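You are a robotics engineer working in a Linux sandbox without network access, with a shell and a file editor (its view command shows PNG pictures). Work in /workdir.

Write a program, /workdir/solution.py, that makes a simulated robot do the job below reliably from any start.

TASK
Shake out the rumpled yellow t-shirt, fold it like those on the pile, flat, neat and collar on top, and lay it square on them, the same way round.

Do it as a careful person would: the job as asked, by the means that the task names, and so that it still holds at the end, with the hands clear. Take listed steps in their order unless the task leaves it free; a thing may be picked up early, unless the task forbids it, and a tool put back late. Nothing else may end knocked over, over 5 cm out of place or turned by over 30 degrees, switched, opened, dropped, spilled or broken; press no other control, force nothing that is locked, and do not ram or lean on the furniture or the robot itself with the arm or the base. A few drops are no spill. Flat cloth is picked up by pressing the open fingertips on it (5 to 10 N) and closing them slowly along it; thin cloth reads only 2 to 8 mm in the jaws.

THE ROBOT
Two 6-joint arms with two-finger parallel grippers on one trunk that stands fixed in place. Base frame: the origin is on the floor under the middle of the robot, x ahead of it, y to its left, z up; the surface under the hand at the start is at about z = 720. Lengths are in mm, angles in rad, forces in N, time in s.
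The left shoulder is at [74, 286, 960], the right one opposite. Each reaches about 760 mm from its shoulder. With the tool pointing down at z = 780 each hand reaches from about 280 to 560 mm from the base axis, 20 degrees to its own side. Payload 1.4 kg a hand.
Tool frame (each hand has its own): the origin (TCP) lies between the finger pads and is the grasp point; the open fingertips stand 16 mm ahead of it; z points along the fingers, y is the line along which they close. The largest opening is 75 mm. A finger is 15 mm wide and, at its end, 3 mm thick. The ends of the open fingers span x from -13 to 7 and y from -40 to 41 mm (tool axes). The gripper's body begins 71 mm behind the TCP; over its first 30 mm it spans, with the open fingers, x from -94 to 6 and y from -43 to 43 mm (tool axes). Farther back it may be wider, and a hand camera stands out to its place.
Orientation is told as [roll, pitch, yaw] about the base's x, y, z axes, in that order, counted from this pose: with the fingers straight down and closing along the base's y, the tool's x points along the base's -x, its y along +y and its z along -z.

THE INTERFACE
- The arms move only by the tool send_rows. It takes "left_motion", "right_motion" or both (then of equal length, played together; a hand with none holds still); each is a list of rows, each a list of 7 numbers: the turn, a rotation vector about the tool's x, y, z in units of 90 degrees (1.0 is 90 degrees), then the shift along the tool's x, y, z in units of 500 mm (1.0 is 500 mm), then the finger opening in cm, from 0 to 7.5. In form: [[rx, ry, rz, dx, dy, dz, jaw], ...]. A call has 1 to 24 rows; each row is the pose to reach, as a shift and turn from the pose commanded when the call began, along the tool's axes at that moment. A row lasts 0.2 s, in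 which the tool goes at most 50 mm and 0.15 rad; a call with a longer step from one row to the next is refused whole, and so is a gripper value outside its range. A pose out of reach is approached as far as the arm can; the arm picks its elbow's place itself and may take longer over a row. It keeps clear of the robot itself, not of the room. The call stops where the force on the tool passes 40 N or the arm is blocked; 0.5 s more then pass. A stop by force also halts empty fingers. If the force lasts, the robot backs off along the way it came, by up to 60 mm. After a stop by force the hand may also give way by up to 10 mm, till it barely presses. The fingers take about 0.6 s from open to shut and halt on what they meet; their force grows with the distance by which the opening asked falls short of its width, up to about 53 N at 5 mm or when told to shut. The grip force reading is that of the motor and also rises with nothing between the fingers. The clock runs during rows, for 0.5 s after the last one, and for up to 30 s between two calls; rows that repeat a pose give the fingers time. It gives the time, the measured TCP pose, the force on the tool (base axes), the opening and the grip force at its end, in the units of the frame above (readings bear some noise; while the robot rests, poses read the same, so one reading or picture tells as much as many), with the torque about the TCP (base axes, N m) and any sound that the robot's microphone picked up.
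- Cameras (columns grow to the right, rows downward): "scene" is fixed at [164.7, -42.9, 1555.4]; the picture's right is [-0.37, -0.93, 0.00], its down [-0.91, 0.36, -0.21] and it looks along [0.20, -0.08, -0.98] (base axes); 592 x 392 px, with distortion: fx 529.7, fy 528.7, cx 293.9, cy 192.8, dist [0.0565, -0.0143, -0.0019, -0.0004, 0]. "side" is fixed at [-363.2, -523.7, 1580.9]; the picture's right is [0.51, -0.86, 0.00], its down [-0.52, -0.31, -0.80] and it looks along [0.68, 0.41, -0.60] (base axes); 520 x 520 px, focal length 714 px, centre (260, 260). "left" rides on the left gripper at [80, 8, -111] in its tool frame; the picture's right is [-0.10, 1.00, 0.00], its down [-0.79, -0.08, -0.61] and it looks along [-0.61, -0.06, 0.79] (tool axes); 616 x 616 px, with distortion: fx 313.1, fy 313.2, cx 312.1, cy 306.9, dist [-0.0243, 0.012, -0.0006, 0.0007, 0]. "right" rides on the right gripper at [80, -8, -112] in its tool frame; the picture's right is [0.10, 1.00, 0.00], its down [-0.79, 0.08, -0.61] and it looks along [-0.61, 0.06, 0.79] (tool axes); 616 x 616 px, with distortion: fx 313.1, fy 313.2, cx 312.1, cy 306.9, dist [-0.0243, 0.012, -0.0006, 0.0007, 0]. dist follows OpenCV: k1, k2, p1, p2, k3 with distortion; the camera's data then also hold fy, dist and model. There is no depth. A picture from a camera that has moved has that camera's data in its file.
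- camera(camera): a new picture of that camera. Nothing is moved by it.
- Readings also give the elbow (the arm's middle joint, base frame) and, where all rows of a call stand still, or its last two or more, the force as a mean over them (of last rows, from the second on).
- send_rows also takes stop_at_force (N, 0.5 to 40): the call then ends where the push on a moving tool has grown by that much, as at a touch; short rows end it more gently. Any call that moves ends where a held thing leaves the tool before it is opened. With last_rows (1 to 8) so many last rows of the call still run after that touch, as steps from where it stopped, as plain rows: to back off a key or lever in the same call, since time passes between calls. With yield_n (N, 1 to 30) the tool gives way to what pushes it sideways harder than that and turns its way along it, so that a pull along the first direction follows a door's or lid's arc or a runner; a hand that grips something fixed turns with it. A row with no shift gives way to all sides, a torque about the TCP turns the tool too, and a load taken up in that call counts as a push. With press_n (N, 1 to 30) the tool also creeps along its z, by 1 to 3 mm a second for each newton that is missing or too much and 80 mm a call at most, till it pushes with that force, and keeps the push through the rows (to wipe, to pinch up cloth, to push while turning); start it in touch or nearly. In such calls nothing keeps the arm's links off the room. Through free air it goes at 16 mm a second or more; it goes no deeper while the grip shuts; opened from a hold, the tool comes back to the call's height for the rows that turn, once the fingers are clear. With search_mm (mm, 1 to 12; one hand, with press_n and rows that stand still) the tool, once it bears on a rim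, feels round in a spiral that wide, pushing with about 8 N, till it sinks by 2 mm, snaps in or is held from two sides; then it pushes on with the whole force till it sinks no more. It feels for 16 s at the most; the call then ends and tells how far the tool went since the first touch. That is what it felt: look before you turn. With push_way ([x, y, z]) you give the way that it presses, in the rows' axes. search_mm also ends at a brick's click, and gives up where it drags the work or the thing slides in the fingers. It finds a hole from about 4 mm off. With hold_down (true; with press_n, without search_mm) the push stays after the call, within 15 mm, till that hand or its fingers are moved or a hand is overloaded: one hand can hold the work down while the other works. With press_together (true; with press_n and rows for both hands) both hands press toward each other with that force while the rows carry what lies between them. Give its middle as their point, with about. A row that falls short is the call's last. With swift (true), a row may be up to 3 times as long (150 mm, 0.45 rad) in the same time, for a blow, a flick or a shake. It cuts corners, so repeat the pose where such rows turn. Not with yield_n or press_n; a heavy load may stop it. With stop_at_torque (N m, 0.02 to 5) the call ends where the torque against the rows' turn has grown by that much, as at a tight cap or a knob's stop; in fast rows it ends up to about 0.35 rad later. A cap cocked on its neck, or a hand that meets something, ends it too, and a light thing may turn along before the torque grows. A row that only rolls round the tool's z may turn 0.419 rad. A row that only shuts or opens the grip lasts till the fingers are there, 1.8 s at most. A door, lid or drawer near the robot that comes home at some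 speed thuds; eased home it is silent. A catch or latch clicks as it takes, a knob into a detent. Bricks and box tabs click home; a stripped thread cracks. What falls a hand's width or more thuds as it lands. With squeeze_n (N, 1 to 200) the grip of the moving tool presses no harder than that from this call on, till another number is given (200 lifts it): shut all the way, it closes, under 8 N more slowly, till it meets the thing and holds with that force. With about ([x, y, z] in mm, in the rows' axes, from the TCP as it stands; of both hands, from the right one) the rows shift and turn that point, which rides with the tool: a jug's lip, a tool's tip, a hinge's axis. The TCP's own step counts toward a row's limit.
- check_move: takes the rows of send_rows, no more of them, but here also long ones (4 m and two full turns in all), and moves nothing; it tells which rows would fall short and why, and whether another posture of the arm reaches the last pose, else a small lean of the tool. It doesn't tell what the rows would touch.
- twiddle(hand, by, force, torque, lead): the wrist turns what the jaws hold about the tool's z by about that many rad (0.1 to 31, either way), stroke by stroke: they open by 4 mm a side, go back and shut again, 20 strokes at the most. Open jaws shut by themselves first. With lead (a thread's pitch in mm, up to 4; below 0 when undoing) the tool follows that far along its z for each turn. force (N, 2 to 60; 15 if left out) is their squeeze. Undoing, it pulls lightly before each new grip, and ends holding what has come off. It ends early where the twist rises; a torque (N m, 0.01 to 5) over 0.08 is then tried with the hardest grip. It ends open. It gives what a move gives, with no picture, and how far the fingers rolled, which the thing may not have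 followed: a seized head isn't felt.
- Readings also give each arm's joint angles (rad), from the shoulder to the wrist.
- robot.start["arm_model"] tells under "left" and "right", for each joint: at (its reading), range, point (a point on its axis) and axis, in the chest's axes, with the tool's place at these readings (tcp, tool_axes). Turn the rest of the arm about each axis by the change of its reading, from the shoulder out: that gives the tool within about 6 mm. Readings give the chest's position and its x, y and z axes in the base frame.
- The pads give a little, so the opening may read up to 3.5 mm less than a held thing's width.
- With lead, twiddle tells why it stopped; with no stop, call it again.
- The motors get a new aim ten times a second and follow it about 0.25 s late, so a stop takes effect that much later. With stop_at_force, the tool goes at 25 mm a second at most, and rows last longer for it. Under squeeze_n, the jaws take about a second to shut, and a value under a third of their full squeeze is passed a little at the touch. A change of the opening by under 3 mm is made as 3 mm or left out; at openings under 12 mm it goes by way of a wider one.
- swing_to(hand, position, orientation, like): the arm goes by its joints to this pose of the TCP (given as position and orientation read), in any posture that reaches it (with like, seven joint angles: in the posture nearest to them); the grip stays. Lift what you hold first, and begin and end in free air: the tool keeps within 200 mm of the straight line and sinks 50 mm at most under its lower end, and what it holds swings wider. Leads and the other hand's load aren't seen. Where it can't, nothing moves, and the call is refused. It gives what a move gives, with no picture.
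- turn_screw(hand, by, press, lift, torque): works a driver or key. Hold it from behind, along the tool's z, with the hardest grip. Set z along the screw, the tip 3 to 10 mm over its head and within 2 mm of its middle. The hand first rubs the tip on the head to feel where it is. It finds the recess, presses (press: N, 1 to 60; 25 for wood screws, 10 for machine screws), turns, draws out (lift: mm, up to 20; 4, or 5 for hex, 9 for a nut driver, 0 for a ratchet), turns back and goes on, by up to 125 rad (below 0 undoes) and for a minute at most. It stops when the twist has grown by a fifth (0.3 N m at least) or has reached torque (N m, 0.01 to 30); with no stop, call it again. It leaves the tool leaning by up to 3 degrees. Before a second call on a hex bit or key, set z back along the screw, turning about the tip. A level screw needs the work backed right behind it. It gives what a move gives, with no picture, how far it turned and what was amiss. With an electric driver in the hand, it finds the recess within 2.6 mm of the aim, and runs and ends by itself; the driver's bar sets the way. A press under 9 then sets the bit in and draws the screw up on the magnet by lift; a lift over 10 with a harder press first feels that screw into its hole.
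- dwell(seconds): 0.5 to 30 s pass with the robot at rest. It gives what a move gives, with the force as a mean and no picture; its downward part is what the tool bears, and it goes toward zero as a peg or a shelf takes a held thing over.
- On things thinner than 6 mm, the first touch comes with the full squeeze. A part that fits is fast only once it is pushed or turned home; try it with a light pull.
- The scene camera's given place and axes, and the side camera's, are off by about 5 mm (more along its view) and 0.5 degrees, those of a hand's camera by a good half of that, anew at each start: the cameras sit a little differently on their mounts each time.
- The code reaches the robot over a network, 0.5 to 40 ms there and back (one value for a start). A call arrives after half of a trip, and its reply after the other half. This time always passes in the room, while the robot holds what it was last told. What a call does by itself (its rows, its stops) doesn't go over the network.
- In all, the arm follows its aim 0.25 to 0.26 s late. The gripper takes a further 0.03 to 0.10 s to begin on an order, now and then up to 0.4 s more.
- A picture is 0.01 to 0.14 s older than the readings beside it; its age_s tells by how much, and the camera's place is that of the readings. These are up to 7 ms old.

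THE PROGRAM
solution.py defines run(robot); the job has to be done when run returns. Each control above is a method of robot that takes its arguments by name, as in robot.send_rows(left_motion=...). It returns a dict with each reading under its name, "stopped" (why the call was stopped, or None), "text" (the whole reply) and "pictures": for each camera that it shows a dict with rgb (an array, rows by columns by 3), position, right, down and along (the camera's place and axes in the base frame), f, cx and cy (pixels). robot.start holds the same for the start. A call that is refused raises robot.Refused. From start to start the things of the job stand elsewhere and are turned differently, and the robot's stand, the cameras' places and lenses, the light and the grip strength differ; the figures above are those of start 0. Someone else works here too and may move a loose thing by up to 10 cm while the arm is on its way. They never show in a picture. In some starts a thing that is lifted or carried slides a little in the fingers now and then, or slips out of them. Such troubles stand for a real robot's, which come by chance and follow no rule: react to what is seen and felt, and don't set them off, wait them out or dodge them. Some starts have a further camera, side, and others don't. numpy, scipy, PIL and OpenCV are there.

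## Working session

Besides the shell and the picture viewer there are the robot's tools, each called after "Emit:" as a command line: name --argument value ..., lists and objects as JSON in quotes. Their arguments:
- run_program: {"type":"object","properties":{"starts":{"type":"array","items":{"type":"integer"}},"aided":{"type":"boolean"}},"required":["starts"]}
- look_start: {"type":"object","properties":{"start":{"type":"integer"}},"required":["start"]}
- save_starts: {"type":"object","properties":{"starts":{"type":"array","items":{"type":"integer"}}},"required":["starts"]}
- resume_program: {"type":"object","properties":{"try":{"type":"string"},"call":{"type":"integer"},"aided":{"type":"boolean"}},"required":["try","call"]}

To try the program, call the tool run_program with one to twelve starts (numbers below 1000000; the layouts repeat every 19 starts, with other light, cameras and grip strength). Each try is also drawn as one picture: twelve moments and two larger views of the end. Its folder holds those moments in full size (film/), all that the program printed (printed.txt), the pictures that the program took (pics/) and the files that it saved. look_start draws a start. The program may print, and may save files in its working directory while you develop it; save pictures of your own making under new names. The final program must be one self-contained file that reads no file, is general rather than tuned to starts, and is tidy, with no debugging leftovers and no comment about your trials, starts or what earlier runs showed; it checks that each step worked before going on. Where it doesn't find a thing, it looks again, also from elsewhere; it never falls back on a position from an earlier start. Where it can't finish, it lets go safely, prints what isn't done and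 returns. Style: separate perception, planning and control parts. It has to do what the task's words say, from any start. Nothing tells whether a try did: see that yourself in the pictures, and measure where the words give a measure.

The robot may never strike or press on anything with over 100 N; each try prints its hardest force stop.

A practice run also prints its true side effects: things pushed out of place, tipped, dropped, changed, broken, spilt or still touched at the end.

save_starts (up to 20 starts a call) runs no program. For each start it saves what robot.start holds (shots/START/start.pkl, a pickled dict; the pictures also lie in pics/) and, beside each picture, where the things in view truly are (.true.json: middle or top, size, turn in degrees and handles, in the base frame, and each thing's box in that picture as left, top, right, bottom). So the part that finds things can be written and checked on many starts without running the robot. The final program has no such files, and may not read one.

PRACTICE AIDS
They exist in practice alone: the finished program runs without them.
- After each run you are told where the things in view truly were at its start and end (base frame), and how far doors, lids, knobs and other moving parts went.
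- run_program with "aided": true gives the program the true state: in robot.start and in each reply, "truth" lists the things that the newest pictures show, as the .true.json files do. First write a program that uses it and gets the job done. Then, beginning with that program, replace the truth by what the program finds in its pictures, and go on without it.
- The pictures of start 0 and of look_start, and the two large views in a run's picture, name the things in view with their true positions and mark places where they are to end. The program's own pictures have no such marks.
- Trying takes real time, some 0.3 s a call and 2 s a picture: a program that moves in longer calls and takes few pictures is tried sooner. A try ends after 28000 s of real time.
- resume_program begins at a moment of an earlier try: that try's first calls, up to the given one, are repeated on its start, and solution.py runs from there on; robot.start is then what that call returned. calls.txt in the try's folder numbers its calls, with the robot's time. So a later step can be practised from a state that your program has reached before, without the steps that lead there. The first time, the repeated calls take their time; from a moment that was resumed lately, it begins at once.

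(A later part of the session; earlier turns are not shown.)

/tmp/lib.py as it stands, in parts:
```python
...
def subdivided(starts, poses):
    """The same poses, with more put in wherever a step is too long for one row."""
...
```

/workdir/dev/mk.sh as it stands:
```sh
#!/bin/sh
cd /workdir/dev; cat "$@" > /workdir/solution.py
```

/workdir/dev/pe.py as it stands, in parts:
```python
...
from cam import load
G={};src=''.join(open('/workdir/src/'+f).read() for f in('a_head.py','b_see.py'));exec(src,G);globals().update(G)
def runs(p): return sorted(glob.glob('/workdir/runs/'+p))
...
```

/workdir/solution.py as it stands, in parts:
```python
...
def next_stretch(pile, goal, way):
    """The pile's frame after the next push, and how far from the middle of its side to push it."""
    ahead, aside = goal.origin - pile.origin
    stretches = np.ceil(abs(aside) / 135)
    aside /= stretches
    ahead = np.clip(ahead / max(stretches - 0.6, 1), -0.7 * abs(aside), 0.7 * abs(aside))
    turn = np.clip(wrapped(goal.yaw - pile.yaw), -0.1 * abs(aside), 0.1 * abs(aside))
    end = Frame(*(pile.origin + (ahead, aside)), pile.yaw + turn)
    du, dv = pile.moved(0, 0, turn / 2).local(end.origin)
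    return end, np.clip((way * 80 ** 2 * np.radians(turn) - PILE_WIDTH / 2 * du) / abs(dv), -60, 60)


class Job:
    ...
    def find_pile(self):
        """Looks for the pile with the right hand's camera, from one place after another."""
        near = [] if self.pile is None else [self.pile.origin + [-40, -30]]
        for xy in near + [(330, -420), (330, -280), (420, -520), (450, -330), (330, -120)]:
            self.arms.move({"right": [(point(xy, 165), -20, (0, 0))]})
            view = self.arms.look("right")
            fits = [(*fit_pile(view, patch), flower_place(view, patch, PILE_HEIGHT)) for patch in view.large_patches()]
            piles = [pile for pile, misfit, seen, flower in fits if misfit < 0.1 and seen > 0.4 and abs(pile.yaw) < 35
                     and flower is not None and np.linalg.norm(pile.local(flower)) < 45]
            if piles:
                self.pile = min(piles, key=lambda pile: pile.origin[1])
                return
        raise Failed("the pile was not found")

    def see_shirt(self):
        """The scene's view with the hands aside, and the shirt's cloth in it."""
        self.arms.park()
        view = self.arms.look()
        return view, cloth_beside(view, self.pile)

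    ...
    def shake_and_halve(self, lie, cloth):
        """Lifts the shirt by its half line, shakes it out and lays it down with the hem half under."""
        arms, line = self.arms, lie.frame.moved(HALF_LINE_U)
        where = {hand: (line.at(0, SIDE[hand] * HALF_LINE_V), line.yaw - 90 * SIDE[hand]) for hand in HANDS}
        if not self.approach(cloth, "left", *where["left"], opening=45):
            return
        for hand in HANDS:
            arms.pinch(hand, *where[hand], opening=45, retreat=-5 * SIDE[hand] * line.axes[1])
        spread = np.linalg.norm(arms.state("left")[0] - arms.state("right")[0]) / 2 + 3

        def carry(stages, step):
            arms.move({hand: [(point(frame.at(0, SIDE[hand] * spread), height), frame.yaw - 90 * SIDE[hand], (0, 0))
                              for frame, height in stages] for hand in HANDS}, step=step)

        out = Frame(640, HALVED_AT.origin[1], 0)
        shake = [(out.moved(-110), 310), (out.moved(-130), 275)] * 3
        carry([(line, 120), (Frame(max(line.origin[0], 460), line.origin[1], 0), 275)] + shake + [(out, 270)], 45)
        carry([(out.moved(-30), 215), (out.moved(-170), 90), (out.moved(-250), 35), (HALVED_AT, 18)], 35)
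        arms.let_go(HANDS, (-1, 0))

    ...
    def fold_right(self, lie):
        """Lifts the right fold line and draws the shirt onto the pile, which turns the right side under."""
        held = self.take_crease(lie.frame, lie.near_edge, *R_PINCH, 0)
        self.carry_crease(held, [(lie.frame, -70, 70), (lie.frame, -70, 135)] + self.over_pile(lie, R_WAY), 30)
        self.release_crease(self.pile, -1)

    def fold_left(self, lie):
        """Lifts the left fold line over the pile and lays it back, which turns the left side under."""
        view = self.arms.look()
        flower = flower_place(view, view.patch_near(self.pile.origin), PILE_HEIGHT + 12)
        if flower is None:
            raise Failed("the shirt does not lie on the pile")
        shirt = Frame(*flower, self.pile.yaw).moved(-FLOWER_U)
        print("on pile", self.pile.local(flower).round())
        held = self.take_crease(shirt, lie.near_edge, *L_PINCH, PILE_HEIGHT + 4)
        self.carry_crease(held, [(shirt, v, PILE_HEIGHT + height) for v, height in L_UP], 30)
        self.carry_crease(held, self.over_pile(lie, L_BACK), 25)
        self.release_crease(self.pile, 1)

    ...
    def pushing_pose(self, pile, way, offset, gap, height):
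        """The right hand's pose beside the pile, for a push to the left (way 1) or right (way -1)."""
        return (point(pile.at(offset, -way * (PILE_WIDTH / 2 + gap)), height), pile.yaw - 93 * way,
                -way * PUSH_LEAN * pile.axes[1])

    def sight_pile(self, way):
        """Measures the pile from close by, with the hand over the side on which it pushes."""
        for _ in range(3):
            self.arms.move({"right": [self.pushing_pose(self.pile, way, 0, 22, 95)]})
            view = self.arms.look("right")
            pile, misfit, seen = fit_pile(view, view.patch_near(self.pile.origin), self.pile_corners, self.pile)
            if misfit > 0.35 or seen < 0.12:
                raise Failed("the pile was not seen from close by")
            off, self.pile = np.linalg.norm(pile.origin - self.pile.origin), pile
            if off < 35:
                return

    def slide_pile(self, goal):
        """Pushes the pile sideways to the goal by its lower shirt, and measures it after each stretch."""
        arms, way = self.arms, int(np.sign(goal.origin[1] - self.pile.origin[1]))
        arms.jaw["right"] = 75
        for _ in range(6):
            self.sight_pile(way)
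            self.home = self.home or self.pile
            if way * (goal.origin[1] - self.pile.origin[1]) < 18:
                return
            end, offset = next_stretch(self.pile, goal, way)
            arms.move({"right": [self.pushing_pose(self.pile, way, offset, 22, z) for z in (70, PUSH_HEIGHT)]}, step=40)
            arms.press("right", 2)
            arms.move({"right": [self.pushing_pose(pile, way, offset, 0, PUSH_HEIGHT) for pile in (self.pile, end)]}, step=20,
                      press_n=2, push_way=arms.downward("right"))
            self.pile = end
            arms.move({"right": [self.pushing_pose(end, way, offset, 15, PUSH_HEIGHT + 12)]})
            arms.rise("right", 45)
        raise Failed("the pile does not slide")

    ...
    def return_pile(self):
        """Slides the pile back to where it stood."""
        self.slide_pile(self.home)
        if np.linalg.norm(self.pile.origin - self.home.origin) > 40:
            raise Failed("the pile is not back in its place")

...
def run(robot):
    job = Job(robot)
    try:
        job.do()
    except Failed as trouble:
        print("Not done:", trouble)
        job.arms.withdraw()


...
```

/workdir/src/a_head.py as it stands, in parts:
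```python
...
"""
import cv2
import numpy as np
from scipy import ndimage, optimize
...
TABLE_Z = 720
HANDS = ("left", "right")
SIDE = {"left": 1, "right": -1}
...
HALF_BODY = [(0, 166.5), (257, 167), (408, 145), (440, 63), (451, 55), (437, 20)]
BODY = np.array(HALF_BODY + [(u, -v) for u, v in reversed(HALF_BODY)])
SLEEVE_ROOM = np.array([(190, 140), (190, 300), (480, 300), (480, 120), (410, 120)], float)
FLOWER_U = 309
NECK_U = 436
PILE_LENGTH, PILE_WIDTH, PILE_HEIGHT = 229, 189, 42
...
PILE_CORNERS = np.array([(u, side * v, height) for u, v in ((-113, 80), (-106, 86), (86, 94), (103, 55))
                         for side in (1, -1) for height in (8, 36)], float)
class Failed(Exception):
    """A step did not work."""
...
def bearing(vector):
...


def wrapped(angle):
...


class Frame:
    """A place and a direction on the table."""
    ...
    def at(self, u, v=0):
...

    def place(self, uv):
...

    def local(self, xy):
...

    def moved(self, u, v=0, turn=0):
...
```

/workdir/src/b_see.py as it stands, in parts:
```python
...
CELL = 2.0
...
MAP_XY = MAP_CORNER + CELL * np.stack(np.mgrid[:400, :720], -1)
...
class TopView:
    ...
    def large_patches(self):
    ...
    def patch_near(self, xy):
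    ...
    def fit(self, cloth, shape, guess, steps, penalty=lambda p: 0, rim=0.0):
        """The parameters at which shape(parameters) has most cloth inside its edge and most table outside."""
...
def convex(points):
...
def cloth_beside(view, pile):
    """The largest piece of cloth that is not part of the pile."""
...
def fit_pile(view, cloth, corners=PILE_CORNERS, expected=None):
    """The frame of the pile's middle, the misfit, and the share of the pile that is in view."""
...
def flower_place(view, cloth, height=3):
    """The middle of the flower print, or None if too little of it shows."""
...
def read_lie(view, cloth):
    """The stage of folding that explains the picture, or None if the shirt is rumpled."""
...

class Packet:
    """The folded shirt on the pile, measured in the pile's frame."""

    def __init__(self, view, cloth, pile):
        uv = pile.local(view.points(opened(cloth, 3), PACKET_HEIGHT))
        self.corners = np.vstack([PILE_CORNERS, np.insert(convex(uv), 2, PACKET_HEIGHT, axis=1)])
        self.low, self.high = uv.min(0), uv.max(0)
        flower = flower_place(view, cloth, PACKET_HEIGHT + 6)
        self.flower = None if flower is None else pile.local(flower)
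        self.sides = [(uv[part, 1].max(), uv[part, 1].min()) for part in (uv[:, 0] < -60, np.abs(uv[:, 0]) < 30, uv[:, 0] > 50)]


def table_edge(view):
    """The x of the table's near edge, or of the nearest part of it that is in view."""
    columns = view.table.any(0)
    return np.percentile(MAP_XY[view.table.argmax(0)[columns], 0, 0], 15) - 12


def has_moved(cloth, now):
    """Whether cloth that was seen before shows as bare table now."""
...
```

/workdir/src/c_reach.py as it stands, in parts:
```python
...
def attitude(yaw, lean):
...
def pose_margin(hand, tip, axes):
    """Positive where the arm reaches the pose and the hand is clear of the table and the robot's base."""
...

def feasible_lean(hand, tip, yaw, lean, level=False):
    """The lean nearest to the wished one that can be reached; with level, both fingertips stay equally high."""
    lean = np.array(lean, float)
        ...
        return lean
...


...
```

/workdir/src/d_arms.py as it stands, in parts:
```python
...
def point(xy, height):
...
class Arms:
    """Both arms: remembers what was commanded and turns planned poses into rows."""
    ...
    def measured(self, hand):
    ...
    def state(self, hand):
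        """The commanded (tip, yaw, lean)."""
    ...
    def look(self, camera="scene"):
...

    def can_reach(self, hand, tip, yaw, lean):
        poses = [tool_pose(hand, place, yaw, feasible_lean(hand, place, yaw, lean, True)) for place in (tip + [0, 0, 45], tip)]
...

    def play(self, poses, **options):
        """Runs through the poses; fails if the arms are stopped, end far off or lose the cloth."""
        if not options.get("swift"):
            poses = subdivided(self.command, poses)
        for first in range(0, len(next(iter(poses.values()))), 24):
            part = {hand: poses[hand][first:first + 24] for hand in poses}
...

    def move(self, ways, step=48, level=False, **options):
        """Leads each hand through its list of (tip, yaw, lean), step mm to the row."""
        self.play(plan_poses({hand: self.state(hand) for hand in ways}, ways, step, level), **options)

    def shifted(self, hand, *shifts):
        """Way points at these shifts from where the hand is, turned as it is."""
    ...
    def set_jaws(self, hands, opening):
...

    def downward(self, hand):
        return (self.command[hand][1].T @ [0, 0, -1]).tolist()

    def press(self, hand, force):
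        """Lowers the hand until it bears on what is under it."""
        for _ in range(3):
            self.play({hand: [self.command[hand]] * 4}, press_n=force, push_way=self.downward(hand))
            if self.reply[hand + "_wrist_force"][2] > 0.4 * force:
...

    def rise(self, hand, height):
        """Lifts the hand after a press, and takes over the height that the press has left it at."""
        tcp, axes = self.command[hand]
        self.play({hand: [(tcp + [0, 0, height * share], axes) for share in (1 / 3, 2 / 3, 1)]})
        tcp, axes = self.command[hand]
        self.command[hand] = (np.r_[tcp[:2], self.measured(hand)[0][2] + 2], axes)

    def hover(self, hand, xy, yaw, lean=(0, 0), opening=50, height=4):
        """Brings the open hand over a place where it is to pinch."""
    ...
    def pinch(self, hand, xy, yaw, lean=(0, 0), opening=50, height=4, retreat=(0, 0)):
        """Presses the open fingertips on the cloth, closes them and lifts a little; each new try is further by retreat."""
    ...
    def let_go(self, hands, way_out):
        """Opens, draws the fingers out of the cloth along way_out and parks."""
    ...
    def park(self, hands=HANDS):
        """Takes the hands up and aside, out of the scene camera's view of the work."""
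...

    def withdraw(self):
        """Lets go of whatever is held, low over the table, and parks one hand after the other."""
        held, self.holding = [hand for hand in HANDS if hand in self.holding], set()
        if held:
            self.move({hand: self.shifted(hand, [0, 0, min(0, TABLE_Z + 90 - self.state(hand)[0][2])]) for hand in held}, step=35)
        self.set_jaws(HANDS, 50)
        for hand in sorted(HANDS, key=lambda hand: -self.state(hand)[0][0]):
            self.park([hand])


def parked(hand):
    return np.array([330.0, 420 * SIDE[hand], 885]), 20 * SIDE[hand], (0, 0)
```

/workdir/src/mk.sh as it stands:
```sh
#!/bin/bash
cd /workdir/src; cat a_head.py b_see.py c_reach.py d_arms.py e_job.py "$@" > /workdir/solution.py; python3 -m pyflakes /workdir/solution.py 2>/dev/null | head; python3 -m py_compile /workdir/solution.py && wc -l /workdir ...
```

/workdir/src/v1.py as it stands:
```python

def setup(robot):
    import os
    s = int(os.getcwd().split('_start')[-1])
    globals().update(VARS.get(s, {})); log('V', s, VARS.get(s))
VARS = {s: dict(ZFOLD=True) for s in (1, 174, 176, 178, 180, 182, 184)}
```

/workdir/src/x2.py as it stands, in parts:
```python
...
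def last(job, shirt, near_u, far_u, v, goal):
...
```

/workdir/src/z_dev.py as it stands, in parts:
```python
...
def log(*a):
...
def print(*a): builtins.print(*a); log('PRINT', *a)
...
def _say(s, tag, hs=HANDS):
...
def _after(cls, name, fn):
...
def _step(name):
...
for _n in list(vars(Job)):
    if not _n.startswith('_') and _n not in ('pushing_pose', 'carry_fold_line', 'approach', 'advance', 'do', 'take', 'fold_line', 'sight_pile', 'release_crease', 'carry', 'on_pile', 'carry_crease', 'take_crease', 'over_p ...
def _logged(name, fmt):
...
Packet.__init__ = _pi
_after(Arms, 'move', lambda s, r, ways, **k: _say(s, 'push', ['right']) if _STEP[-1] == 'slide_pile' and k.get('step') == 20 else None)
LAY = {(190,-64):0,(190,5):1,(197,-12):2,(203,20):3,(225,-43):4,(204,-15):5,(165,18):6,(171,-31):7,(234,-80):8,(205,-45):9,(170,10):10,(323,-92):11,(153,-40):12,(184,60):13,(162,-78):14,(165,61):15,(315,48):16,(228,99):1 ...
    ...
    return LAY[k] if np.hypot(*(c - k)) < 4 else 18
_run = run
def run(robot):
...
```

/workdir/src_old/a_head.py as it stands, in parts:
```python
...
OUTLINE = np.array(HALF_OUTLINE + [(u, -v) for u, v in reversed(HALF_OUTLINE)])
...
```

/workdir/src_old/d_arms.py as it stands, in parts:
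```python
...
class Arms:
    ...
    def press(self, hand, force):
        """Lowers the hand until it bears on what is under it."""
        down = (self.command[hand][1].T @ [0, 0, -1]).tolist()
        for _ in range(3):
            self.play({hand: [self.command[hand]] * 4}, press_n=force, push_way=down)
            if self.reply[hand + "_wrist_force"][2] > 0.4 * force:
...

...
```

View /workdir/m1.png

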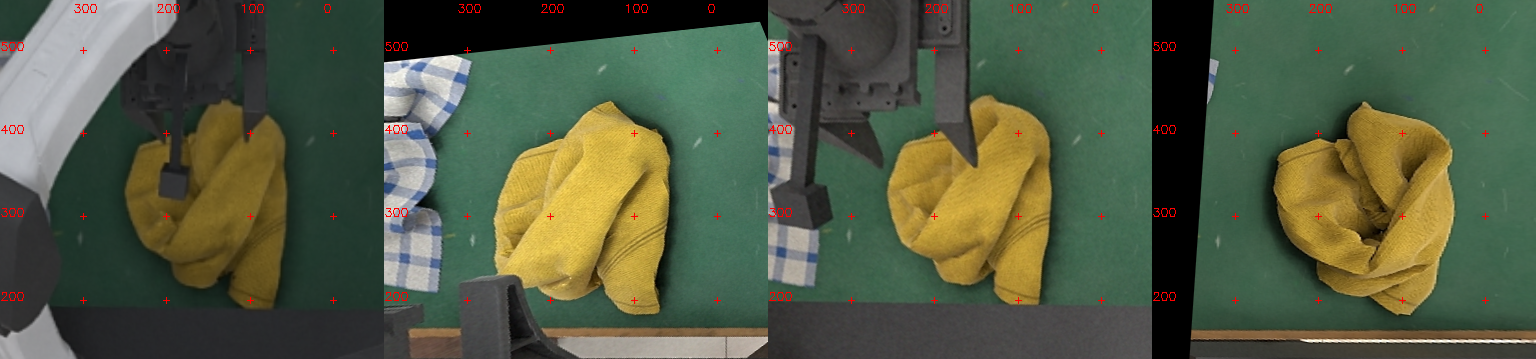

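```bash
cd /workdir/src; cat x1.py | cut -c1-220; sed -n 1,30p x2.py | cut -c1-200; cat > /tmp/r.py <<'E'
G={};exec(''.join(open('/workdir/src/'+f).read() for f in('a_head.py','c_reach.py')),G);globals().update(G)
for yaw in (-90,-45,0):
  for h in (4,300,380,420,460):
    o=[]
    for x in (200,230,260,350,450,550,600,640):
        t=np.array([x,170,720.+h]);l=feasible_lean('left',t,yaw,(0,0),h<10);o.append('%d:%s%s'%(x,l.round().astype(int).tolist(),'' if pose_margin('left',t,attitude(yaw,l))>=0 else '!'))
    print(yaw,h,' '.join(o).replace(', ',','))
E
python3 /tmp/r.py
```

```text
import os
def widths(view, tag):
    cloth = max(view.large_patches(), key=np.count_nonzero); fl = flower_place(view, cloth, 20)
    P = view.points(cloth, 12); top = P[:, 0].max()
    log('  W', tag, 'flower', None if fl is None else fl.round(), [(d, round(P[np.abs(P[:, 0] - top + d) < 5, 1].max() - (fl[1] if fl is not None else 0)), round(P[np.abs(P[:, 0] - top + d) < 5, 1].min() - (fl[1] if fl i
def _run(robot):
    n = int(os.getcwd().split('/')[-1][:3]) - BASE
    job = Job(robot); arms = job.arms; job.pile = Frame(371, -388, 0)
    view, cloth = job.see_shirt(); lie = read_lie(view, cloth); widths(view, 'strip')
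    U, stages = VAR[n]; log('V', U, stages)
    line = lie.frame.moved(U + lie.flower[0] - FLOWER_U); spread = 58
    for hand in HANDS:
        arms.pinch(hand, line.at(0, SIDE[hand] * spread), line.yaw - 90 * SIDE[hand], SIDE[hand] * SPLAY * line.axes[1], opening=55, height=8)
    grips = {hand: (0, line.local(arms.state(hand)[0][:2])[1]) for hand in HANDS}
    for part in stages:
        arms.move({hand: [(point(Frame(x, line.origin[1] + dy, 0).place(grips[hand]), z), -90 * SIDE[hand], (0, SIDE[hand] * SPLAY)) for x, dy, z in part] for hand in HANDS}, step=30)
        for c in ('scene', 'left', 'right'): arms.look(c)
    arms.let_go(HANDS, (-1, 0)); widths(arms.look(), 'end')
BASE = 17
VAR = [
 (200, [[(450, 0, 70), (520, 0, 120), (610, 0, 120)], [(540, 0, 120), (420, 0, 100)], [(310, 0, 50), (255, 0, 28)]]),
 (200, [[(450, 0, 70), (520, 0, 120), (610, 0, 120)], [(610, -220, 120)], [(540, -205, 120), (420, -200, 100)], [(310, -200, 50), (255, -200, 28)]]),
]

import os
def edges(view, cloth, tag, h=14):
    fl = flower_place(view, cloth, h + 6); P = view.points(opened(cloth, 3), h) - fl
    log('  W', tag, 'flower', fl.round(), 'u', P[np.abs(P[:, 1]) < 80, 0].min().round(), P[:, 0].max().round(), [(d, round(P[np.abs(P[:, 0] - d) < 5, 1].max()), round(P[np.abs(P[:, 0] - d) < 5, 1].min
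    return fl, P
def half(job, lie, U, stages, vr=-115, splay=18):
    arms = job.arms; line = lie.frame.moved(U + lie.flower[0] - FLOWER_U)
    for hand, v in (('left', lie.fold_at(U) - 36), ('right', vr)):
        arms.pinch(hand, line.at(0, v), line.yaw - 90 * SIDE[hand], SIDE[hand] * splay * line.axes[1], opening=55 if hand == 'left' else 45, height=8)
    grips = {hand: (0, line.local(arms.state(hand)[0][:2])[1]) for hand in HANDS}
    for part in stages:
        arms.move({hand: [(point(Frame(x, line.origin[1], 0).place(grips[hand]), z), -90 * SIDE[hand], (0, SIDE[hand] * splay)) for x, z in part] for hand in HANDS}, step=30)
        for c in ('left',): arms.look(c)
    arms.let_go(HANDS, (-1, 0))
def push(job, goal):
    arms = job.arms; arms.jaw['right'] = 75; pile = job.pile
    arms.move({"right": [job.pushing_pose(pile, 1, 0, 22, z) for z in (70, 19)]}, step=40)
    arms.move({"right": [job.pushing_pose(p, 1, 0, 0, 19) for p in (pile, goal)]}, step=20); _say(arms, 'push', ['right'])
    arms.move({"right": [job.pushing_pose(goal, 1, 0, 22, z) for z in (19, 70)]}, step=40); job.pile = goal
def last(job, shirt, near_u, far_u, v, goal):
    arms = job.arms
    arms.pinch('left', shirt.at(near_u, v), shirt.yaw, (-10, 0), opening=55, height=8)
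    arms.move({'left': [(point(arms.state('left')[0][:2], 20), shirt.yaw, (-12, 32))]}, step=30)
    arms.pinch('right', shirt.at(far_u, v), shirt.yaw, (12, 0), opening=55, height=8)
    grips = {h: shirt.local(arms.state(h)[0][:2]) for h in HANDS}; leans = {'left': (-14, 30), 'right': (14, -8)}
    def carry(st, step): arms.move({h: [(point(f.place(grips[h]), z), f.yaw, leans[h]) for f, z in st] for h in HANDS}, step=step)
    carry([(shirt.moved(0, 5), 60), (shirt.moved(0, 5), 112)], 30); arms.look(); arms.look('right')
    carry([(goal.moved(0, 125), 122), (goal.moved(0, 60), 100)], 30); arms.look(); arms.look('right')
    carry([(goal.moved(0, 20), 78), (goal, 70)], 20); arms.look('right')
-90 4 200:[0,0]! 230:[0,0] 260:[0,0] 350:[0,0] 450:[0,0] 550:[0,0] 600:[0,43]! 640:[0,43]!
-90 300 200:[-6,4] 230:[-4,4] 260:[-4,4] 350:[-4,4] 450:[-10,4] 550:[-22,2] 600:[-30,6] 640:[-36,12]
-90 380 200:[-18,22] 230:[-20,18] 260:[-18,16] 350:[-20,8] 450:[-22,10] 550:[-32,12] 600:[-40,12] 640:[-46,14]
-90 420 200:[-28,26] 230:[-26,24] 260:[-24,22] 350:[-26,14] 450:[-30,8] 550:[-40,8] 600:[-46,14] 640:[-52,14]
-90 460 200:[-30,34] 230:[-30,30] 260:[-34,22] 350:[-32,18] 450:[-36,10] 550:[-46,14] 600:[-52,16] 640:[-58,16]
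-45 4 200:[17,-17] 230:[4,-4] 260:[0,0] 350:[0,0] 450:[0,0] 550:[-4,4] 600:[-13,13] 640:[-21,21]
-45 300 200:[-6,4] 230:[-4,4] 260:[-4,4] 350:[-6,4] 450:[-14,2] 550:[-26,10] 600:[-36,6] 640:[-42,12]
-45 380 200:[-20,20] 230:[-24,12] 260:[-20,14] 350:[-20,12] 450:[-26,8] 550:[-38,12] 600:[-46,12] 640:[-52,14]
-45 420 200:[-28,26] 230:[-26,24] 260:[-28,18] 350:[-28,14] 450:[-32,12] 550:[-46,8] 600:[-52,14] 640:[-58,14]
-45 460 200:[-34,32] 230:[-32,30] 260:[-34,24] 350:[-36,14] 450:[-40,12] 550:[-52,12] 600:[-58,16] 640:[-64,16]
0 4 200:[30,0] 230:[17,0] 260:[4,0] 350:[0,0] 450:[0,0] 550:[-6,0] 600:[-17,0] 640:[-26,0]
0 300 200:[-6,4] 230:[-4,4] 260:[-4,4] 350:[-6,4] 450:[-14,2] 550:[-28,6] 600:[-36,10] 640:[-44,8]
0 380 200:[-22,18] 230:[-22,14] 260:[-20,14] 350:[-20,12] 450:[-26,8] 550:[-40,8] 600:[-48,8] 640:[-54,10]
0 420 200:[-30,22] 230:[-30,18] 260:[-30,14] 350:[-30,8] 450:[-34,8] 550:[-46,12] 600:[-54,10] 640:[-60,10]
0 460 200:[-36,28] 230:[-36,24] 260:[-36,20] 350:[-34,18] 450:[-38,18] 550:[-52,16] 600:[-60,12] 640:[-66,12]
```

```bash
cd /workdir/src; grep -n "HALF_" ../src_old/a_head.py | head -3; python3 - <<'E'
s=open('b_see.py').read()
a=s.index('def table_edge'); b=s.index('def has_moved')
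s=s[:a]+s[b:]
a=s.index('class Packet')
s=s[:a]+'''def fit_outline(view, cloth):
    """The frame in which the open shirt's outline covers the cloth best, the misfit, and 1 if the front is up, else -1."""
    middle, flower = MAP_XY[cloth].mean(0), flower_place(view, cloth, 8)

    def frame(p):
        return Frame(*p).moved(-MIDDLE_U)

    def shape(p):
        return frame(p).place(OUTLINE)

    def off_flower(p):
        return 0 if flower is None else np.sum((frame(p).at(FLOWER_U) - flower) ** 2)

    def rank(p):
        return view.misfit(cloth, shape(p)) + off_flower(p) / 40000

    guesses = sorted((np.r_[middle, yaw] for yaw in range(0, 360, 15)), key=rank)[:4]
    best = min((view.fit(cloth, shape, guess, (25, 25, 10), off_flower) for guess in guesses), key=rank)
    return frame(best), rank(best), -1 if flower is None else 1


def corners_of(cloth):
    """Places just inside the corners of the cloth's outline, each with how pointed the corner is (0 to 1)."""
    points, corners = MAP_XY[cloth], []
    for tip in cv2.approxPolyDP(convex(points).astype(np.float32), 10, True)[:, 0]:
        distance = np.linalg.norm(points - tip, axis=1)
        corners.append((points[distance < 55].mean(0), 1 - (distance < 90).sum() * CELL ** 2 / (np.pi * 90 ** 2 / 2)))
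    return corners


def nearest_on(cloth, xy):
    """The nearest place that is well inside the cloth."""
    inner = MAP_XY[ndimage.distance_transform_edt(cloth) * CELL > 22]
    return inner[np.linalg.norm(inner - xy, axis=1).argmin()]


'''+s[a:]
open('b_see.py','w').write(s)

h=open('a_head.py').read()
h=h.replace('''SLEEVE_ROOM =''','''OUTLINE = np.array([(u, side * v) for side in (1, -1) for u, v in (HALF_BODY[:2] + [(262, 200), (347, 252)] + HALF_BODY[2:])[::side]])
SLEEVE_ROOM =''').replace('NECK_U = 436','MIDDLE_U, COLLAR_U = 229, 446')
open('a_head.py','w').write(h)

d=open('d_arms.py').read()
d=d.replace('''    def rise(self, hand, height):
        """Lifts the hand after a press, and takes over the height that the press has left it at."""
        tcp, axes = self.command[hand]
        self.play({hand: [(tcp + [0, 0, height * share], axes) for share in (1 / 3, 2 / 3, 1)]})
        tcp, axes = self.command[hand]
        self.command[hand] = (np.r_[tcp[:2], self.measured(hand)[0][2] + 2], axes)
''','''    def trust_height(self, hand, share=1.0):
        """Takes over a share of the read height, so that the next move makes up for the arm's sag."""
        tcp, axes = self.command[hand]
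        self.command[hand] = (tcp + [0, 0, share * (self.measured(hand)[0][2] - tcp[2])], axes)

    def rise(self, hand, height):
        """Lifts the hand after a press, and takes over the height that the press has left it at."""
        tcp, axes = self.command[hand]
        self.play({hand: [(tcp + [0, 0, height * share], axes) for share in (1 / 3, 2 / 3, 1)]})
        self.trust_height(hand)

    def tension(self):
        """How hard the cloth between the hands pulls them together."""
        return (self.reply["right_wrist_force"][1] - self.reply["left_wrist_force"][1]) / 2
''')
a=d.index('    def withdraw'); b=d.index('def parked')
d=d[:a]+'''    def withdraw(self):
        """Lets go of whatever is held, low over the table, and parks one hand after the other as far as they can go."""
        held, self.holding = [hand for hand in HANDS if hand in self.holding], set()
        with contextlib.suppress(Failed):
            if held:
                self.move({hand: self.shifted(hand, [0, 0, min(0, TABLE_Z + 110 - self.state(hand)[0][2])]) for hand in held}, step=35)
        with contextlib.suppress(Failed):
            self.set_jaws(HANDS, 50)
        for hand in 2 * sorted(HANDS, key=lambda hand: -self.state(hand)[0][0]):
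            with contextlib.suppress(Failed):
                self.park([hand])


'''+d[b:]
d=d.replace('''    def downward(self, hand):
        return (self.command[hand][1].T @ [0, 0, -1]).tolist()

''','').replace('''        for _ in range(3):
            self.play({hand: [self.command[hand]] * 4}, press_n=force, push_way=self.downward(hand))''','''        down = (self.command[hand][1].T @ [0, 0, -1]).tolist()
        for _ in range(3):
            self.play({hand: [self.command[hand]] * 4}, press_n=force, push_way=down)''').replace('level=False, **options):','level=False):').replace('ways, step, level), **options)','ways, step, level))')
d=d.replace('''        if not options.get("swift"):
            poses = subdivided(self.command, poses)
''','''        poses = subdivided(self.command, poses)
''')
a=d.index('    def can_reach'); b=d.index('    def play')
d=d[:a]+d[b:]
open('d_arms.py','w').write(d)
h=open('a_head.py').read().replace('import cv2\n','import contextlib\nimport itertools\n\nimport cv2\n');open('a_head.py','w').write(h)
E
cat > e_job.py <<'E'

# ---------------------------------------------------------- planning: the job

SHAKE = [(45, 0), (-45, -15), (45, 0), (-45, -15), (45, 0), (0, 0)]
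HANG_HEIGHT = 430
LAY_WAY = {1: [(235, 430), (420, 210), (560, 60), (625, 22)], -1: [(640, 440), (430, 200), (300, 60), (240, 22)]}
HALF_LINE_U, HALF_LINE_V = 206, 140
NEAR_INSET, FAR_U = 55, 385
LEANS = {"left": (-12, 42), "right": (8, -4)}
R_PINCH = (-102, -84)
R_TAKE = (10, 26)
R_WAY = [(142, 95), (67, 63), (20, 34), (0, 26)]
L_PINCH = (84, 72)
L_TAKE = (-10, -10)
L_INSET = 50
L_UP = [(-50, 80), (-115, 148)]
L_BACK = [(-67, 100), (-27, 52), (0, 28)]
PILE_GAP = 150
PUSH_LEAN, PUSH_HEIGHT = 4, 9


def pinch_yaws(spots):
    """The hands' yaws for pinches at these places, which are then turned to lie across the robot."""
    turn = wrapped(bearing(spots["left"] - spots["right"]) - 90) if len(spots) == 2 else 0
    return {hand: np.clip(turn / 2, -35, 35) - 30 * SIDE[hand] for hand in spots}


def strain(spots):
    """How awkward pinches at these places are; infinite if they cannot be made."""
    total = 0
    if len(spots) == 2:
        ahead, aside = spots["left"] - spots["right"]
        if aside < -0.3 * abs(ahead) or np.hypot(ahead, aside) < 215:
            return np.inf
        total = abs(ahead) / np.hypot(ahead, aside) * 0.1
    for hand, yaw in pinch_yaws(spots).items():
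        tip = point(spots[hand], 4)
        lean = feasible_lean(hand, tip, yaw, (0, 0), level=True)
        if np.hypot(*lean) > 32 or pose_margin(hand, tip, attitude(yaw, lean)) < 0:
            return np.inf
        total += np.hypot(*lean) / 300
    return total


def edge_grasp(view, cloth):
    """If the shirt lies about open: two pinches on an edge, and the way to lay it that brings the front up."""
    shirt, misfit, face = fit_outline(view, cloth)
    if misfit > 0.3:
        return None
    edges = [((400, 128), (400, -128), 1, 0), ((30, 138), (30, -138), -1, 0.05)]
    edges += [((u, side * 138), (395, side * 128), None, 0.5 + u / 500) for side in (1, -1) for u in (30, 90)]
    grasps = []
    for *ends, wanted_way, cost in edges:
        places = [nearest_on(cloth, shirt.place(end)) for end in ends]
        cost += sum(np.linalg.norm(place - shirt.place(end)) for place, end in zip(places, ends)) / 100
        for left, right in (places, places[::-1]):
            way = -face * int(np.sign(Frame(*right, bearing(left - right) - 90).local(shirt.at(MIDDLE_U))[0]))
            spots = {"left": left, "right": right}
            if wanted_way in (None, way):
                grasps.append((cost + strain(spots), spots, way))
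    cost, spots, way = min(grasps, key=lambda grasp: grasp[0])
    return (spots, way) if cost < 1.5 else None


def corner_grasp(cloth, held_last):
    """Pinches at pointed corners: two if the shirt is spread enough for that, and not the two that were held last."""
    corners = corners_of(cloth)
    grasps = [(1.5 - pointed + strain({hand: spot}), {hand: spot}) for spot, pointed in corners for hand in HANDS]
    grasps += [(3, {hand: nearest_on(cloth, np.array([400, 150 * SIDE[hand]]))}) for hand in HANDS]
    if cloth.sum() * CELL ** 2 > 55000:
        for (left, left_pointed), (right, right_pointed) in itertools.permutations(corners, 2):
            spots = {"left": left, "right": right}
            again = all(any(np.linalg.norm(spot - last) < 90 for last in held_last) for spot in (left, right))
            grasps.append((again + strain(spots) - left_pointed - right_pointed, spots))
    return min(grasps, key=lambda grasp: grasp[0])[1]


def next_stretch(pile, goal, way):
    """The pile's frame after the next push, and how far from the middle of its side to push it."""
    ahead, aside = goal.origin - pile.origin
    stretches = np.ceil(abs(aside) / 135)
    aside /= stretches
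    ahead = np.clip(ahead / max(stretches - 0.6, 1), -0.7 * abs(aside), 0.7 * abs(aside))
    turn = np.clip(wrapped(goal.yaw - pile.yaw), -0.1 * abs(aside), 0.1 * abs(aside))
    end = Frame(*(pile.origin + (ahead, aside)), pile.yaw + turn)
    du, dv = pile.moved(0, 0, turn / 2).local(end.origin)
    return end, np.clip((way * 80 ** 2 * np.radians(turn) - PILE_WIDTH / 2 * du) / abs(dv), -60, 60)


def pushing_pose(pile, way, offset, gap, height):
    """The right hand's pose beside the pile, for a push to the left (way 1) or right (way -1)."""
    return point(pile.at(offset, -way * (PILE_WIDTH / 2 + gap)), height), pile.yaw - 93 * way, -way * PUSH_LEAN * pile.axes[1]


class Job:
    def __init__(self, robot):
        self.arms = Arms(robot)
        self.home = self.pile = None
        self.pile_corners = PILE_CORNERS
        self.held_last = []
        self.on_pile = self.fetched = False

    # Looking

    def find_pile(self):
        """Looks for the pile with the right hand's camera, from one place after another."""
        near = [] if self.pile is None else [self.pile.origin + [-40, -30]]
        for xy in near + [(330, -420), (330, -280), (420, -520), (450, -330), (330, -120)]:
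            self.arms.move({"right": [(point(xy, 165), -20, (0, 0))]})
            view = self.arms.look("right")
            fits = [(*fit_pile(view, patch), flower_place(view, patch, PILE_HEIGHT)) for patch in view.large_patches()]
            piles = [pile for pile, misfit, seen, flower in fits if misfit < 0.1 and seen > 0.4 and abs(pile.yaw) < 35
                     and flower is not None and np.linalg.norm(pile.local(flower)) < 45]
            if piles:
                self.pile = min(piles, key=lambda pile: pile.origin[1])
                return
        raise Failed("the pile was not found")

    def sight_pile(self, way):
        """Measures the pile from close by, with the hand over the side on which it pushes."""
        for _ in range(3):
            self.arms.move({"right": [pushing_pose(self.pile, way, 0, 28, 95)]})
            view = self.arms.look("right")
            pile, misfit, seen = fit_pile(view, view.patch_near(self.pile.origin), self.pile_corners, self.pile)
            if misfit > 0.35 or seen < 0.12:
                raise Failed("the pile was not seen from close by")
            off, self.pile = np.linalg.norm(pile.origin - self.pile.origin), pile
            if off < 35:
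                return

    def refine_pile(self, view):
        """Blends what the scene camera shows of the pile into its place."""
        pile, _, seen = fit_pile(view, view.cloth, expected=self.pile)
        if seen > 0.8 and np.linalg.norm(pile.origin - self.pile.origin) < 40:
            self.pile = Frame(*(pile.origin + (0.2, 0.5) * (self.pile.origin - pile.origin)), pile.yaw)

    def see_shirt(self):
        """The scene's view with the hands aside, and the shirt's cloth in it."""
        self.arms.park()
        view = self.arms.look()
        return view, cloth_beside(view, self.pile)

    def approach(self, cloth, hand, *where, **how):
        """Brings a hand over its pinch, and makes sure that the shirt still lies as it was seen."""
        self.arms.hover(hand, *where, **how)
        if has_moved(cloth, self.arms.look()):
            raise Failed("the shirt has been moved")

    # Spreading

    def stretch(self, x, y, half):
        """Takes the hands apart until the cloth between them is taut; returns half of their distance."""
        slack = None
        for half in np.arange(half, 290, 15):
            self.arms.move({hand: [(point((x, y + SIDE[hand] * half), HANG_HEIGHT), -30 * SIDE[hand], (0, 0))] for hand in HANDS})
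            slack = self.arms.tension() if slack is None else min(slack, self.arms.tension())
            if self.arms.tension() > slack + 6:
                return half - 12
        return half

    def hang_and_lay(self, spots, way, height=10, taut=False):
        """Lifts the shirt at one place or two, shakes it and lays it down moving ahead (way 1) or back (way -1)."""
        arms, yaws = self.arms, pinch_yaws(spots)
        for hand in sorted(spots, key=lambda hand: -spots[hand][0]):
            arms.pinch(hand, spots[hand], yaws[hand], opening=44, height=height)
        half = np.linalg.norm(np.ptp(list(spots.values()), axis=0)) / 2
        y = np.clip(self.pile.origin[1] + 400, -50, 90)

        def carry(stages, step):
            arms.move({hand: [(point((x, y + SIDE[hand] * half), z), -30 * SIDE[hand], (0, 0)) for x, z in stages]
                       for hand in spots}, step=step)

        arms.move({hand: arms.shifted(hand, [0, 0, 130]) for hand in spots})
        carry([(430, HANG_HEIGHT)], 45)
        self.on_pile, self.pile_corners = False, PILE_CORNERS
        if len(spots) == 2 and not taut:
            half = self.stretch(430, y, min(half, 260))
        carry([(430 + dx, HANG_HEIGHT + dz) for dx, dz in SHAKE] + LAY_WAY[way][:1], 48)
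        carry(LAY_WAY[way][1:], 38)
        self.held_last = [arms.tip(hand)[:2] for hand in spots]
        arms.let_go(list(spots), (way, 0))

    def spread(self, view, cloth):
        """Opens a rumpled or wrongly turned shirt by one more step."""
        grasp = edge_grasp(view, cloth)
        spots, way = grasp or (corner_grasp(cloth, self.held_last), -1)
        first = max(spots, key=lambda hand: spots[hand][0])
        self.approach(cloth, first, spots[first], pinch_yaws(spots)[first], opening=44, height=10)
        self.hang_and_lay(spots, way, taut=grasp is not None)

    # Folding

    def shake_and_halve(self, lie, cloth):
        """Lifts the shirt by its half line, shakes it out and lays it down with the hem half under."""
        arms, line = self.arms, lie.frame.moved(HALF_LINE_U)
        where = {hand: (line.at(0, SIDE[hand] * HALF_LINE_V), line.yaw - 90 * SIDE[hand]) for hand in HANDS}
        self.approach(cloth, "left", *where["left"], opening=45)
        for hand in HANDS:
            arms.pinch(hand, *where[hand], opening=45, retreat=-5 * SIDE[hand] * line.axes[1])
        half = np.linalg.norm(arms.state("left")[0] - arms.state("right")[0]) / 2 + 3

        def carry(stages, step):
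            arms.move({hand: [(point(frame.at(0, SIDE[hand] * half), height), frame.yaw - 90 * SIDE[hand], (0, 0))
                              for frame, height in stages] for hand in HANDS}, step=step)

        out = Frame(640, max(60, self.pile.origin[1] + 385 * (not self.fetched)), 0)
        shake = [(out.moved(-110), 310), (out.moved(-130), 275)] * 3
        carry([(line, 120), (Frame(max(line.origin[0], 460), line.origin[1], 0), 275)] + shake + [(out, 270)], 45)
        carry([(out.moved(-30), 215), (out.moved(-170), 90), (out.moved(-250), 35), (out.moved(-335), 18)], 35)
        arms.let_go(HANDS, (-1, 0))

    def take_crease(self, shirt, near, far, base):
        """Pinches a side's fold line at two (u, v), the near one with the left hand; returns the (u, v) that are held."""
        arms = self.arms
        arms.pinch("left", shirt.place(near), shirt.yaw, opening=52, height=base + 8, retreat=7 * shirt.axes[0])
        arms.move({"left": [(point(arms.state("left")[0][:2], base + 22), shirt.yaw, LEANS["left"])]}, step=30)
        arms.pinch("right", shirt.place(far), shirt.yaw, (8, 0), opening=52, height=base + 8)
        return np.array([shirt.local(arms.state(hand)[0][:2]) for hand in HANDS])

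    def carry_crease(self, held, stages, step):
        """Moves the held (u, v) through stages of (shirt frame, height)."""
        self.arms.move({hand: [(point(shirt.place(uv), height), shirt.yaw, LEANS[hand]) for shirt, height in stages]
                        for hand, uv in zip(HANDS, held)}, step=step)

    def lay_crease(self, lie, held, take, stages, step, side):
        """Lays the held fold line on the pile's edge and lets go."""
        goal = self.pile.moved(-(lie.near_edge + COLLAR_U) / 2)
        self.carry_crease(held + np.outer(take, (0, 1)), [(goal.moved(0, v), PILE_HEIGHT + height) for v, height in stages], step)
        for hand in ("right", "left"):
            self.arms.let_go([hand], side * goal.axes[1])

    def fold_right(self, lie, cloth):
        """Lifts the right fold line and draws the shirt onto the pile, which turns the right side under."""
        shirt, near, far = lie.frame, (lie.near_edge + NEAR_INSET, R_PINCH[0]), (FAR_U, R_PINCH[1])
        self.approach(cloth, "left", shirt.place(near), shirt.yaw, opening=52, height=8)
        held = self.take_crease(shirt, near, far, 0)
        self.carry_crease(held, [(shirt.moved(0, 15), 70), (shirt.moved(0, 15), 135)], 30)
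        self.on_pile = True
        self.lay_crease(lie, held, R_TAKE, R_WAY, 30, -1)

    def fold_left(self, lie):
        """Lifts the left fold line over the pile and lays it back, which turns the left side under."""
        view = self.arms.look()
        flower = flower_place(view, view.patch_near(self.pile.origin), PILE_HEIGHT + 12)
        if flower is None or np.linalg.norm(self.pile.local(flower)) > 70:
            raise Failed("the shirt does not lie on the pile")
        shirt = Frame(*flower, self.pile.yaw).moved(-FLOWER_U)
        print("on pile", self.pile.local(flower).round())
        held = self.take_crease(shirt, (lie.near_edge + L_INSET, L_PINCH[0]), (FAR_U, L_PINCH[1]), PILE_HEIGHT + 4)
        self.carry_crease(held, [(shirt.moved(0, v), PILE_HEIGHT + height) for v, height in L_UP], 30)
        self.lay_crease(lie, held, L_TAKE, L_BACK, 25, 1)

    def check_packet(self):
        view = self.arms.look()
        self.pile_corners = Packet(view, view.patch_near(self.pile.origin), self.pile).corners

    # Sliding the pile

    def push(self, way, end, offset):
        """Pushes the pile by its lower shirt, and keeps the fingertips just over the table by their readings."""
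        arms, start = self.arms, self.pile
        arms.move({"right": [pushing_pose(start, way, offset, 28, z) for z in (70, PUSH_HEIGHT + 5)]}, step=40)
        arms.trust_height("right", 0.5)
        arms.move({"right": [pushing_pose(start, way, offset, 4, PUSH_HEIGHT)]}, step=15)
        count = int(np.linalg.norm(end.origin - start.origin) / 50) + 1
        for share in np.arange(1, count + 1) / count:
            arms.trust_height("right", 0.7)
            self.pile = Frame(*(start.origin + share * (end.origin - start.origin)), start.yaw + share * (end.yaw - start.yaw))
            arms.move({"right": [pushing_pose(self.pile, way, offset, 0, PUSH_HEIGHT)]}, step=20)
        arms.move({"right": [pushing_pose(end, way, offset, 28, z) for z in (PUSH_HEIGHT + 5, 70)]}, step=40)

    def slide_pile(self, goal):
        """Pushes the pile sideways to the goal, and measures it after each stretch."""
        way = int(np.sign(goal.origin[1] - self.pile.origin[1]))
        self.arms.jaw["right"] = 75
        for _ in range(6):
            self.sight_pile(way)
            if way * (goal.origin[1] - self.pile.origin[1]) < 18:
                return
            self.push(way, *next_stretch(self.pile, goal, way))
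        raise Failed("the pile does not slide")

    def fetch_pile(self, lie):
        """Notes the pile's place as it will be seen on the way back, and slides it up to the shirt."""
        if self.home is None:
            self.arms.jaw["right"] = 75
            self.sight_pile(-1)
            self.home = self.pile
        self.fetched = True
        self.slide_pile(Frame(*lie.frame.at(325, -PILE_GAP - PILE_WIDTH / 2), 0))

    def return_pile(self):
        """Slides the pile back to where it stood."""
        self.slide_pile(self.home)
        if np.linalg.norm(self.pile.origin - self.home.origin) > 40:
            raise Failed("the pile is not back in its place")
        self.fetched = False

    # The whole

    def advance(self):
        """Does the step that the shirt's lie calls for; tells whether the shirt now lies folded on the pile."""
        if self.on_pile:
            raise Failed("on pile")
        view, cloth = self.see_shirt()
        lie = read_lie(view, cloth)
        if lie is None or abs(lie.frame.yaw) > 20:
            if self.fetched:
                self.return_pile()
            else:
                self.spread(view, cloth)
        elif not lie.halved:
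            self.shake_and_halve(lie, cloth)
        elif lie.frame.local(self.pile.origin)[1] < -PILE_GAP - PILE_WIDTH / 2 - 45:
            self.fetch_pile(lie)
        else:
            self.refine_pile(view)
            self.fold_right(lie, cloth)
            self.fold_left(lie)
            self.check_packet()
            return True
        return False

    def do(self):
        self.arms.park()
        self.find_pile()
        for _ in range(STEPS):
            try:
                if self.advance():
                    break
            except Failed as trouble:
                print("Trouble:", trouble)
                self.arms.withdraw()
                if self.on_pile:
                    break
        if self.fetched:
            self.return_pile()
        self.arms.park()


STEPS = 4


def run(robot):
    job = Job(robot)
    try:
        job.do()
    except Failed as trouble:
        print("Not done:", trouble)
        job.arms.withdraw()
E
python3 - <<'E'
z=open('z_dev.py').read()
a=z.index("    if not _n.startswith('_')");b=z.index('\n',a)
z=z[:a]+"    if _n in ('find_pile', 'see_shirt', 'spread', 'hang_and_lay', 'shake_and_halve', 'fold_right', 'fold_left', 'check_packet', 'slide_pile', 'fetch_pile', 'return_pile'): _step(_n)"+z[b:]
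a=z.index("_after(Arms, 'move', lambda s, r, ways, **k: _say(s, 'push'");b=z.index('\n',a)
z=z[:a]+'''_after(Arms, 'move', lambda s, r, ways, **k: log('  z', round(s.tip('right')[2] - 720), round(s.reply['right_wrist_force'][1])) if _STEP[-1] == 'slide_pile' and k.get('step') in (15, 20) else None)
_logged('fit_outline', lambda r: f'{r[0]} m{r[1]:.2f} face{r[2]}'); _logged('edge_grasp', lambda r: r and ({h: p.round() for h, p in r[0].items()}, r[1])); _logged('corner_grasp', lambda r: {h: p.round() for h, p in r.items()})
_after(Job, 'refine_pile', lambda s, r, v: log('  = refined_pile', s.pile))'''+z[b:]
a=z.index('LAY = {');b=z.index('_run = run');z=z[:a]+z[b:]
open('z_dev.py','w').write(z)
open('v1.py','w').write('''
def setup(robot):
    import os
    s = int(os.getcwd().split('_start')[-1])
    globals().update(VARS.get(s, {})); log('V', s, VARS.get(s))
VARS = {s: dict(STEPS=3) for s in range(18, 2000, 19)}
''')
E
./mk.sh z_dev.py v1.py; python3 fake.py "((190,-64,-2),(371,-488,0))" | tail; cat /tmp/fk_start1/log.txt | grep -E "mv|FAIL|PRINT" | cut -c1-170;  python3 fake.py "((400,-200,80),(371,-488,0))" | tail -5; grep -E "mv|FAIL|=" /tmp/fk_start1/log.txt | cut -c1-170 | head -12
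```

```text
21:HALF_OUTLINE = [(0, 166.5), (257, 167), (247, 204), (338, 260), (408, 145), (440, 63), (451, 55), (437, 20)]
22:OUTLINE = np.array(HALF_OUTLINE + [(u, -v) for u, v in reversed(HALF_OUTLINE)])
968 /workdir/solution.py
on pile [-9.  6.]
F(369,-495,0.0) 139.39999999999998
[16] t=23 mv |l [640 203 990] y-90 l[-32 6] d[-0 -0 0] F[0 0 0] w3.5 0 |r [640 -83 990] y90 l[-36 -18] d[0 -0 0] F[0 0 0] w3.5 0
[17] t=26 mv |l [305 203 738] y-90 l[-0 -0] d[0 -0 0] F[0 0 0] w3.5 0 |r [305 -83 738] y90 l[-0 -0] d[0 0 0] F[0 0 0] w3.5 0
[62] t=78 mv |l [348 -27 855] y0 l[-12 42] d[0 0 0] F[0 0 0] w3.5 0 |r [472 -9 855] y0 l[-4 -10] d[-0 0 0] F[0 0 0] w3.5 0
[63] t=80 mv |l [350 -272 788] y2 l[-12 42] d[0 0 0] F[0 0 0] w3.5 0 |r [472 -233 788] y2 l[8 -4] d[-0 0 -0] F[0 0 0] w3.5 0
PRINT on pile [-9 6]
[80] t=104 mv |l [350 -205 910] y2 l[-12 42] d[0 -0 -0] F[0 0 0] w3.5 0 |r [479 -212 910] y2 l[-0 -4] d[-0 0 -0] F[0 0 0] w3.5 0
[81] t=106 mv |l [338 -107 790] y2 l[-12 42] d[0 -0 0] F[0 0 0] w3.5 0 |r [467 -113 790] y2 l[8 -4] d[-0 0 0] F[0 0 0] w3.5 0
on pile [-9.  6.]
F(369,-495,0.0) 140.0
= fit_pile F(375,-488,0.4) m0.014 s1.00
= fit_pile F(454,-128,-9.8) m0.025 s0.28
= read_lie Lie0 F(402,-200,80.3) e0 m0.000 fl[309 1]
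= fit_outline F(401,-200,80.3) m0.11 face1
= edge_grasp ({'left': array([270., -146]), 'right': array([542., -194])}, -1)
= has_moved False
[8] t=8 press |r [542 -194 730] y65 l[-0 0] d[0 0 0] F[0 0 8] w44.0 0
[10] t=10 rose |r [542 -194 754] y65 l[-0 0] d[0 0 0] F[0 0 0] w3.5 0
[13] t=15 press |l [270 -146 730] y5 l[-0 -0] d[0 -0 0] F[0 0 8] w44.0 0
[15] t=17 rose |l [270 -146 754] y5 l[-0 -0] d[0 -0 0] F[0 0 0] w3.5 0
[16] t=18 mv |l [270 -146 884] y5 l[-2 4] d[0 -0 0] F[0 0 0] w3.5 0 |r [542 -194 884] y65 l[-6 -4] d[0 0 0] F[0 0 0] w3.5 0
[17] t=20 mv |l [430 88 1150] y-30 l[-30 24] d[0 -0 0] F[0 0 0] w3.5 0 |r [430 -188 1150] y30 l[-34 -8] d[0 0 0] F[0 0 0] w3.5 0
```

```bash
cd /workdir/src; sed -i 's/\[(262, 200), (347, 252)\]/[(247, 204), (338, 260)]/' a_head.py; ./mk.sh z_dev.py v1.py
```

```text
968 /workdir/solution.py
```

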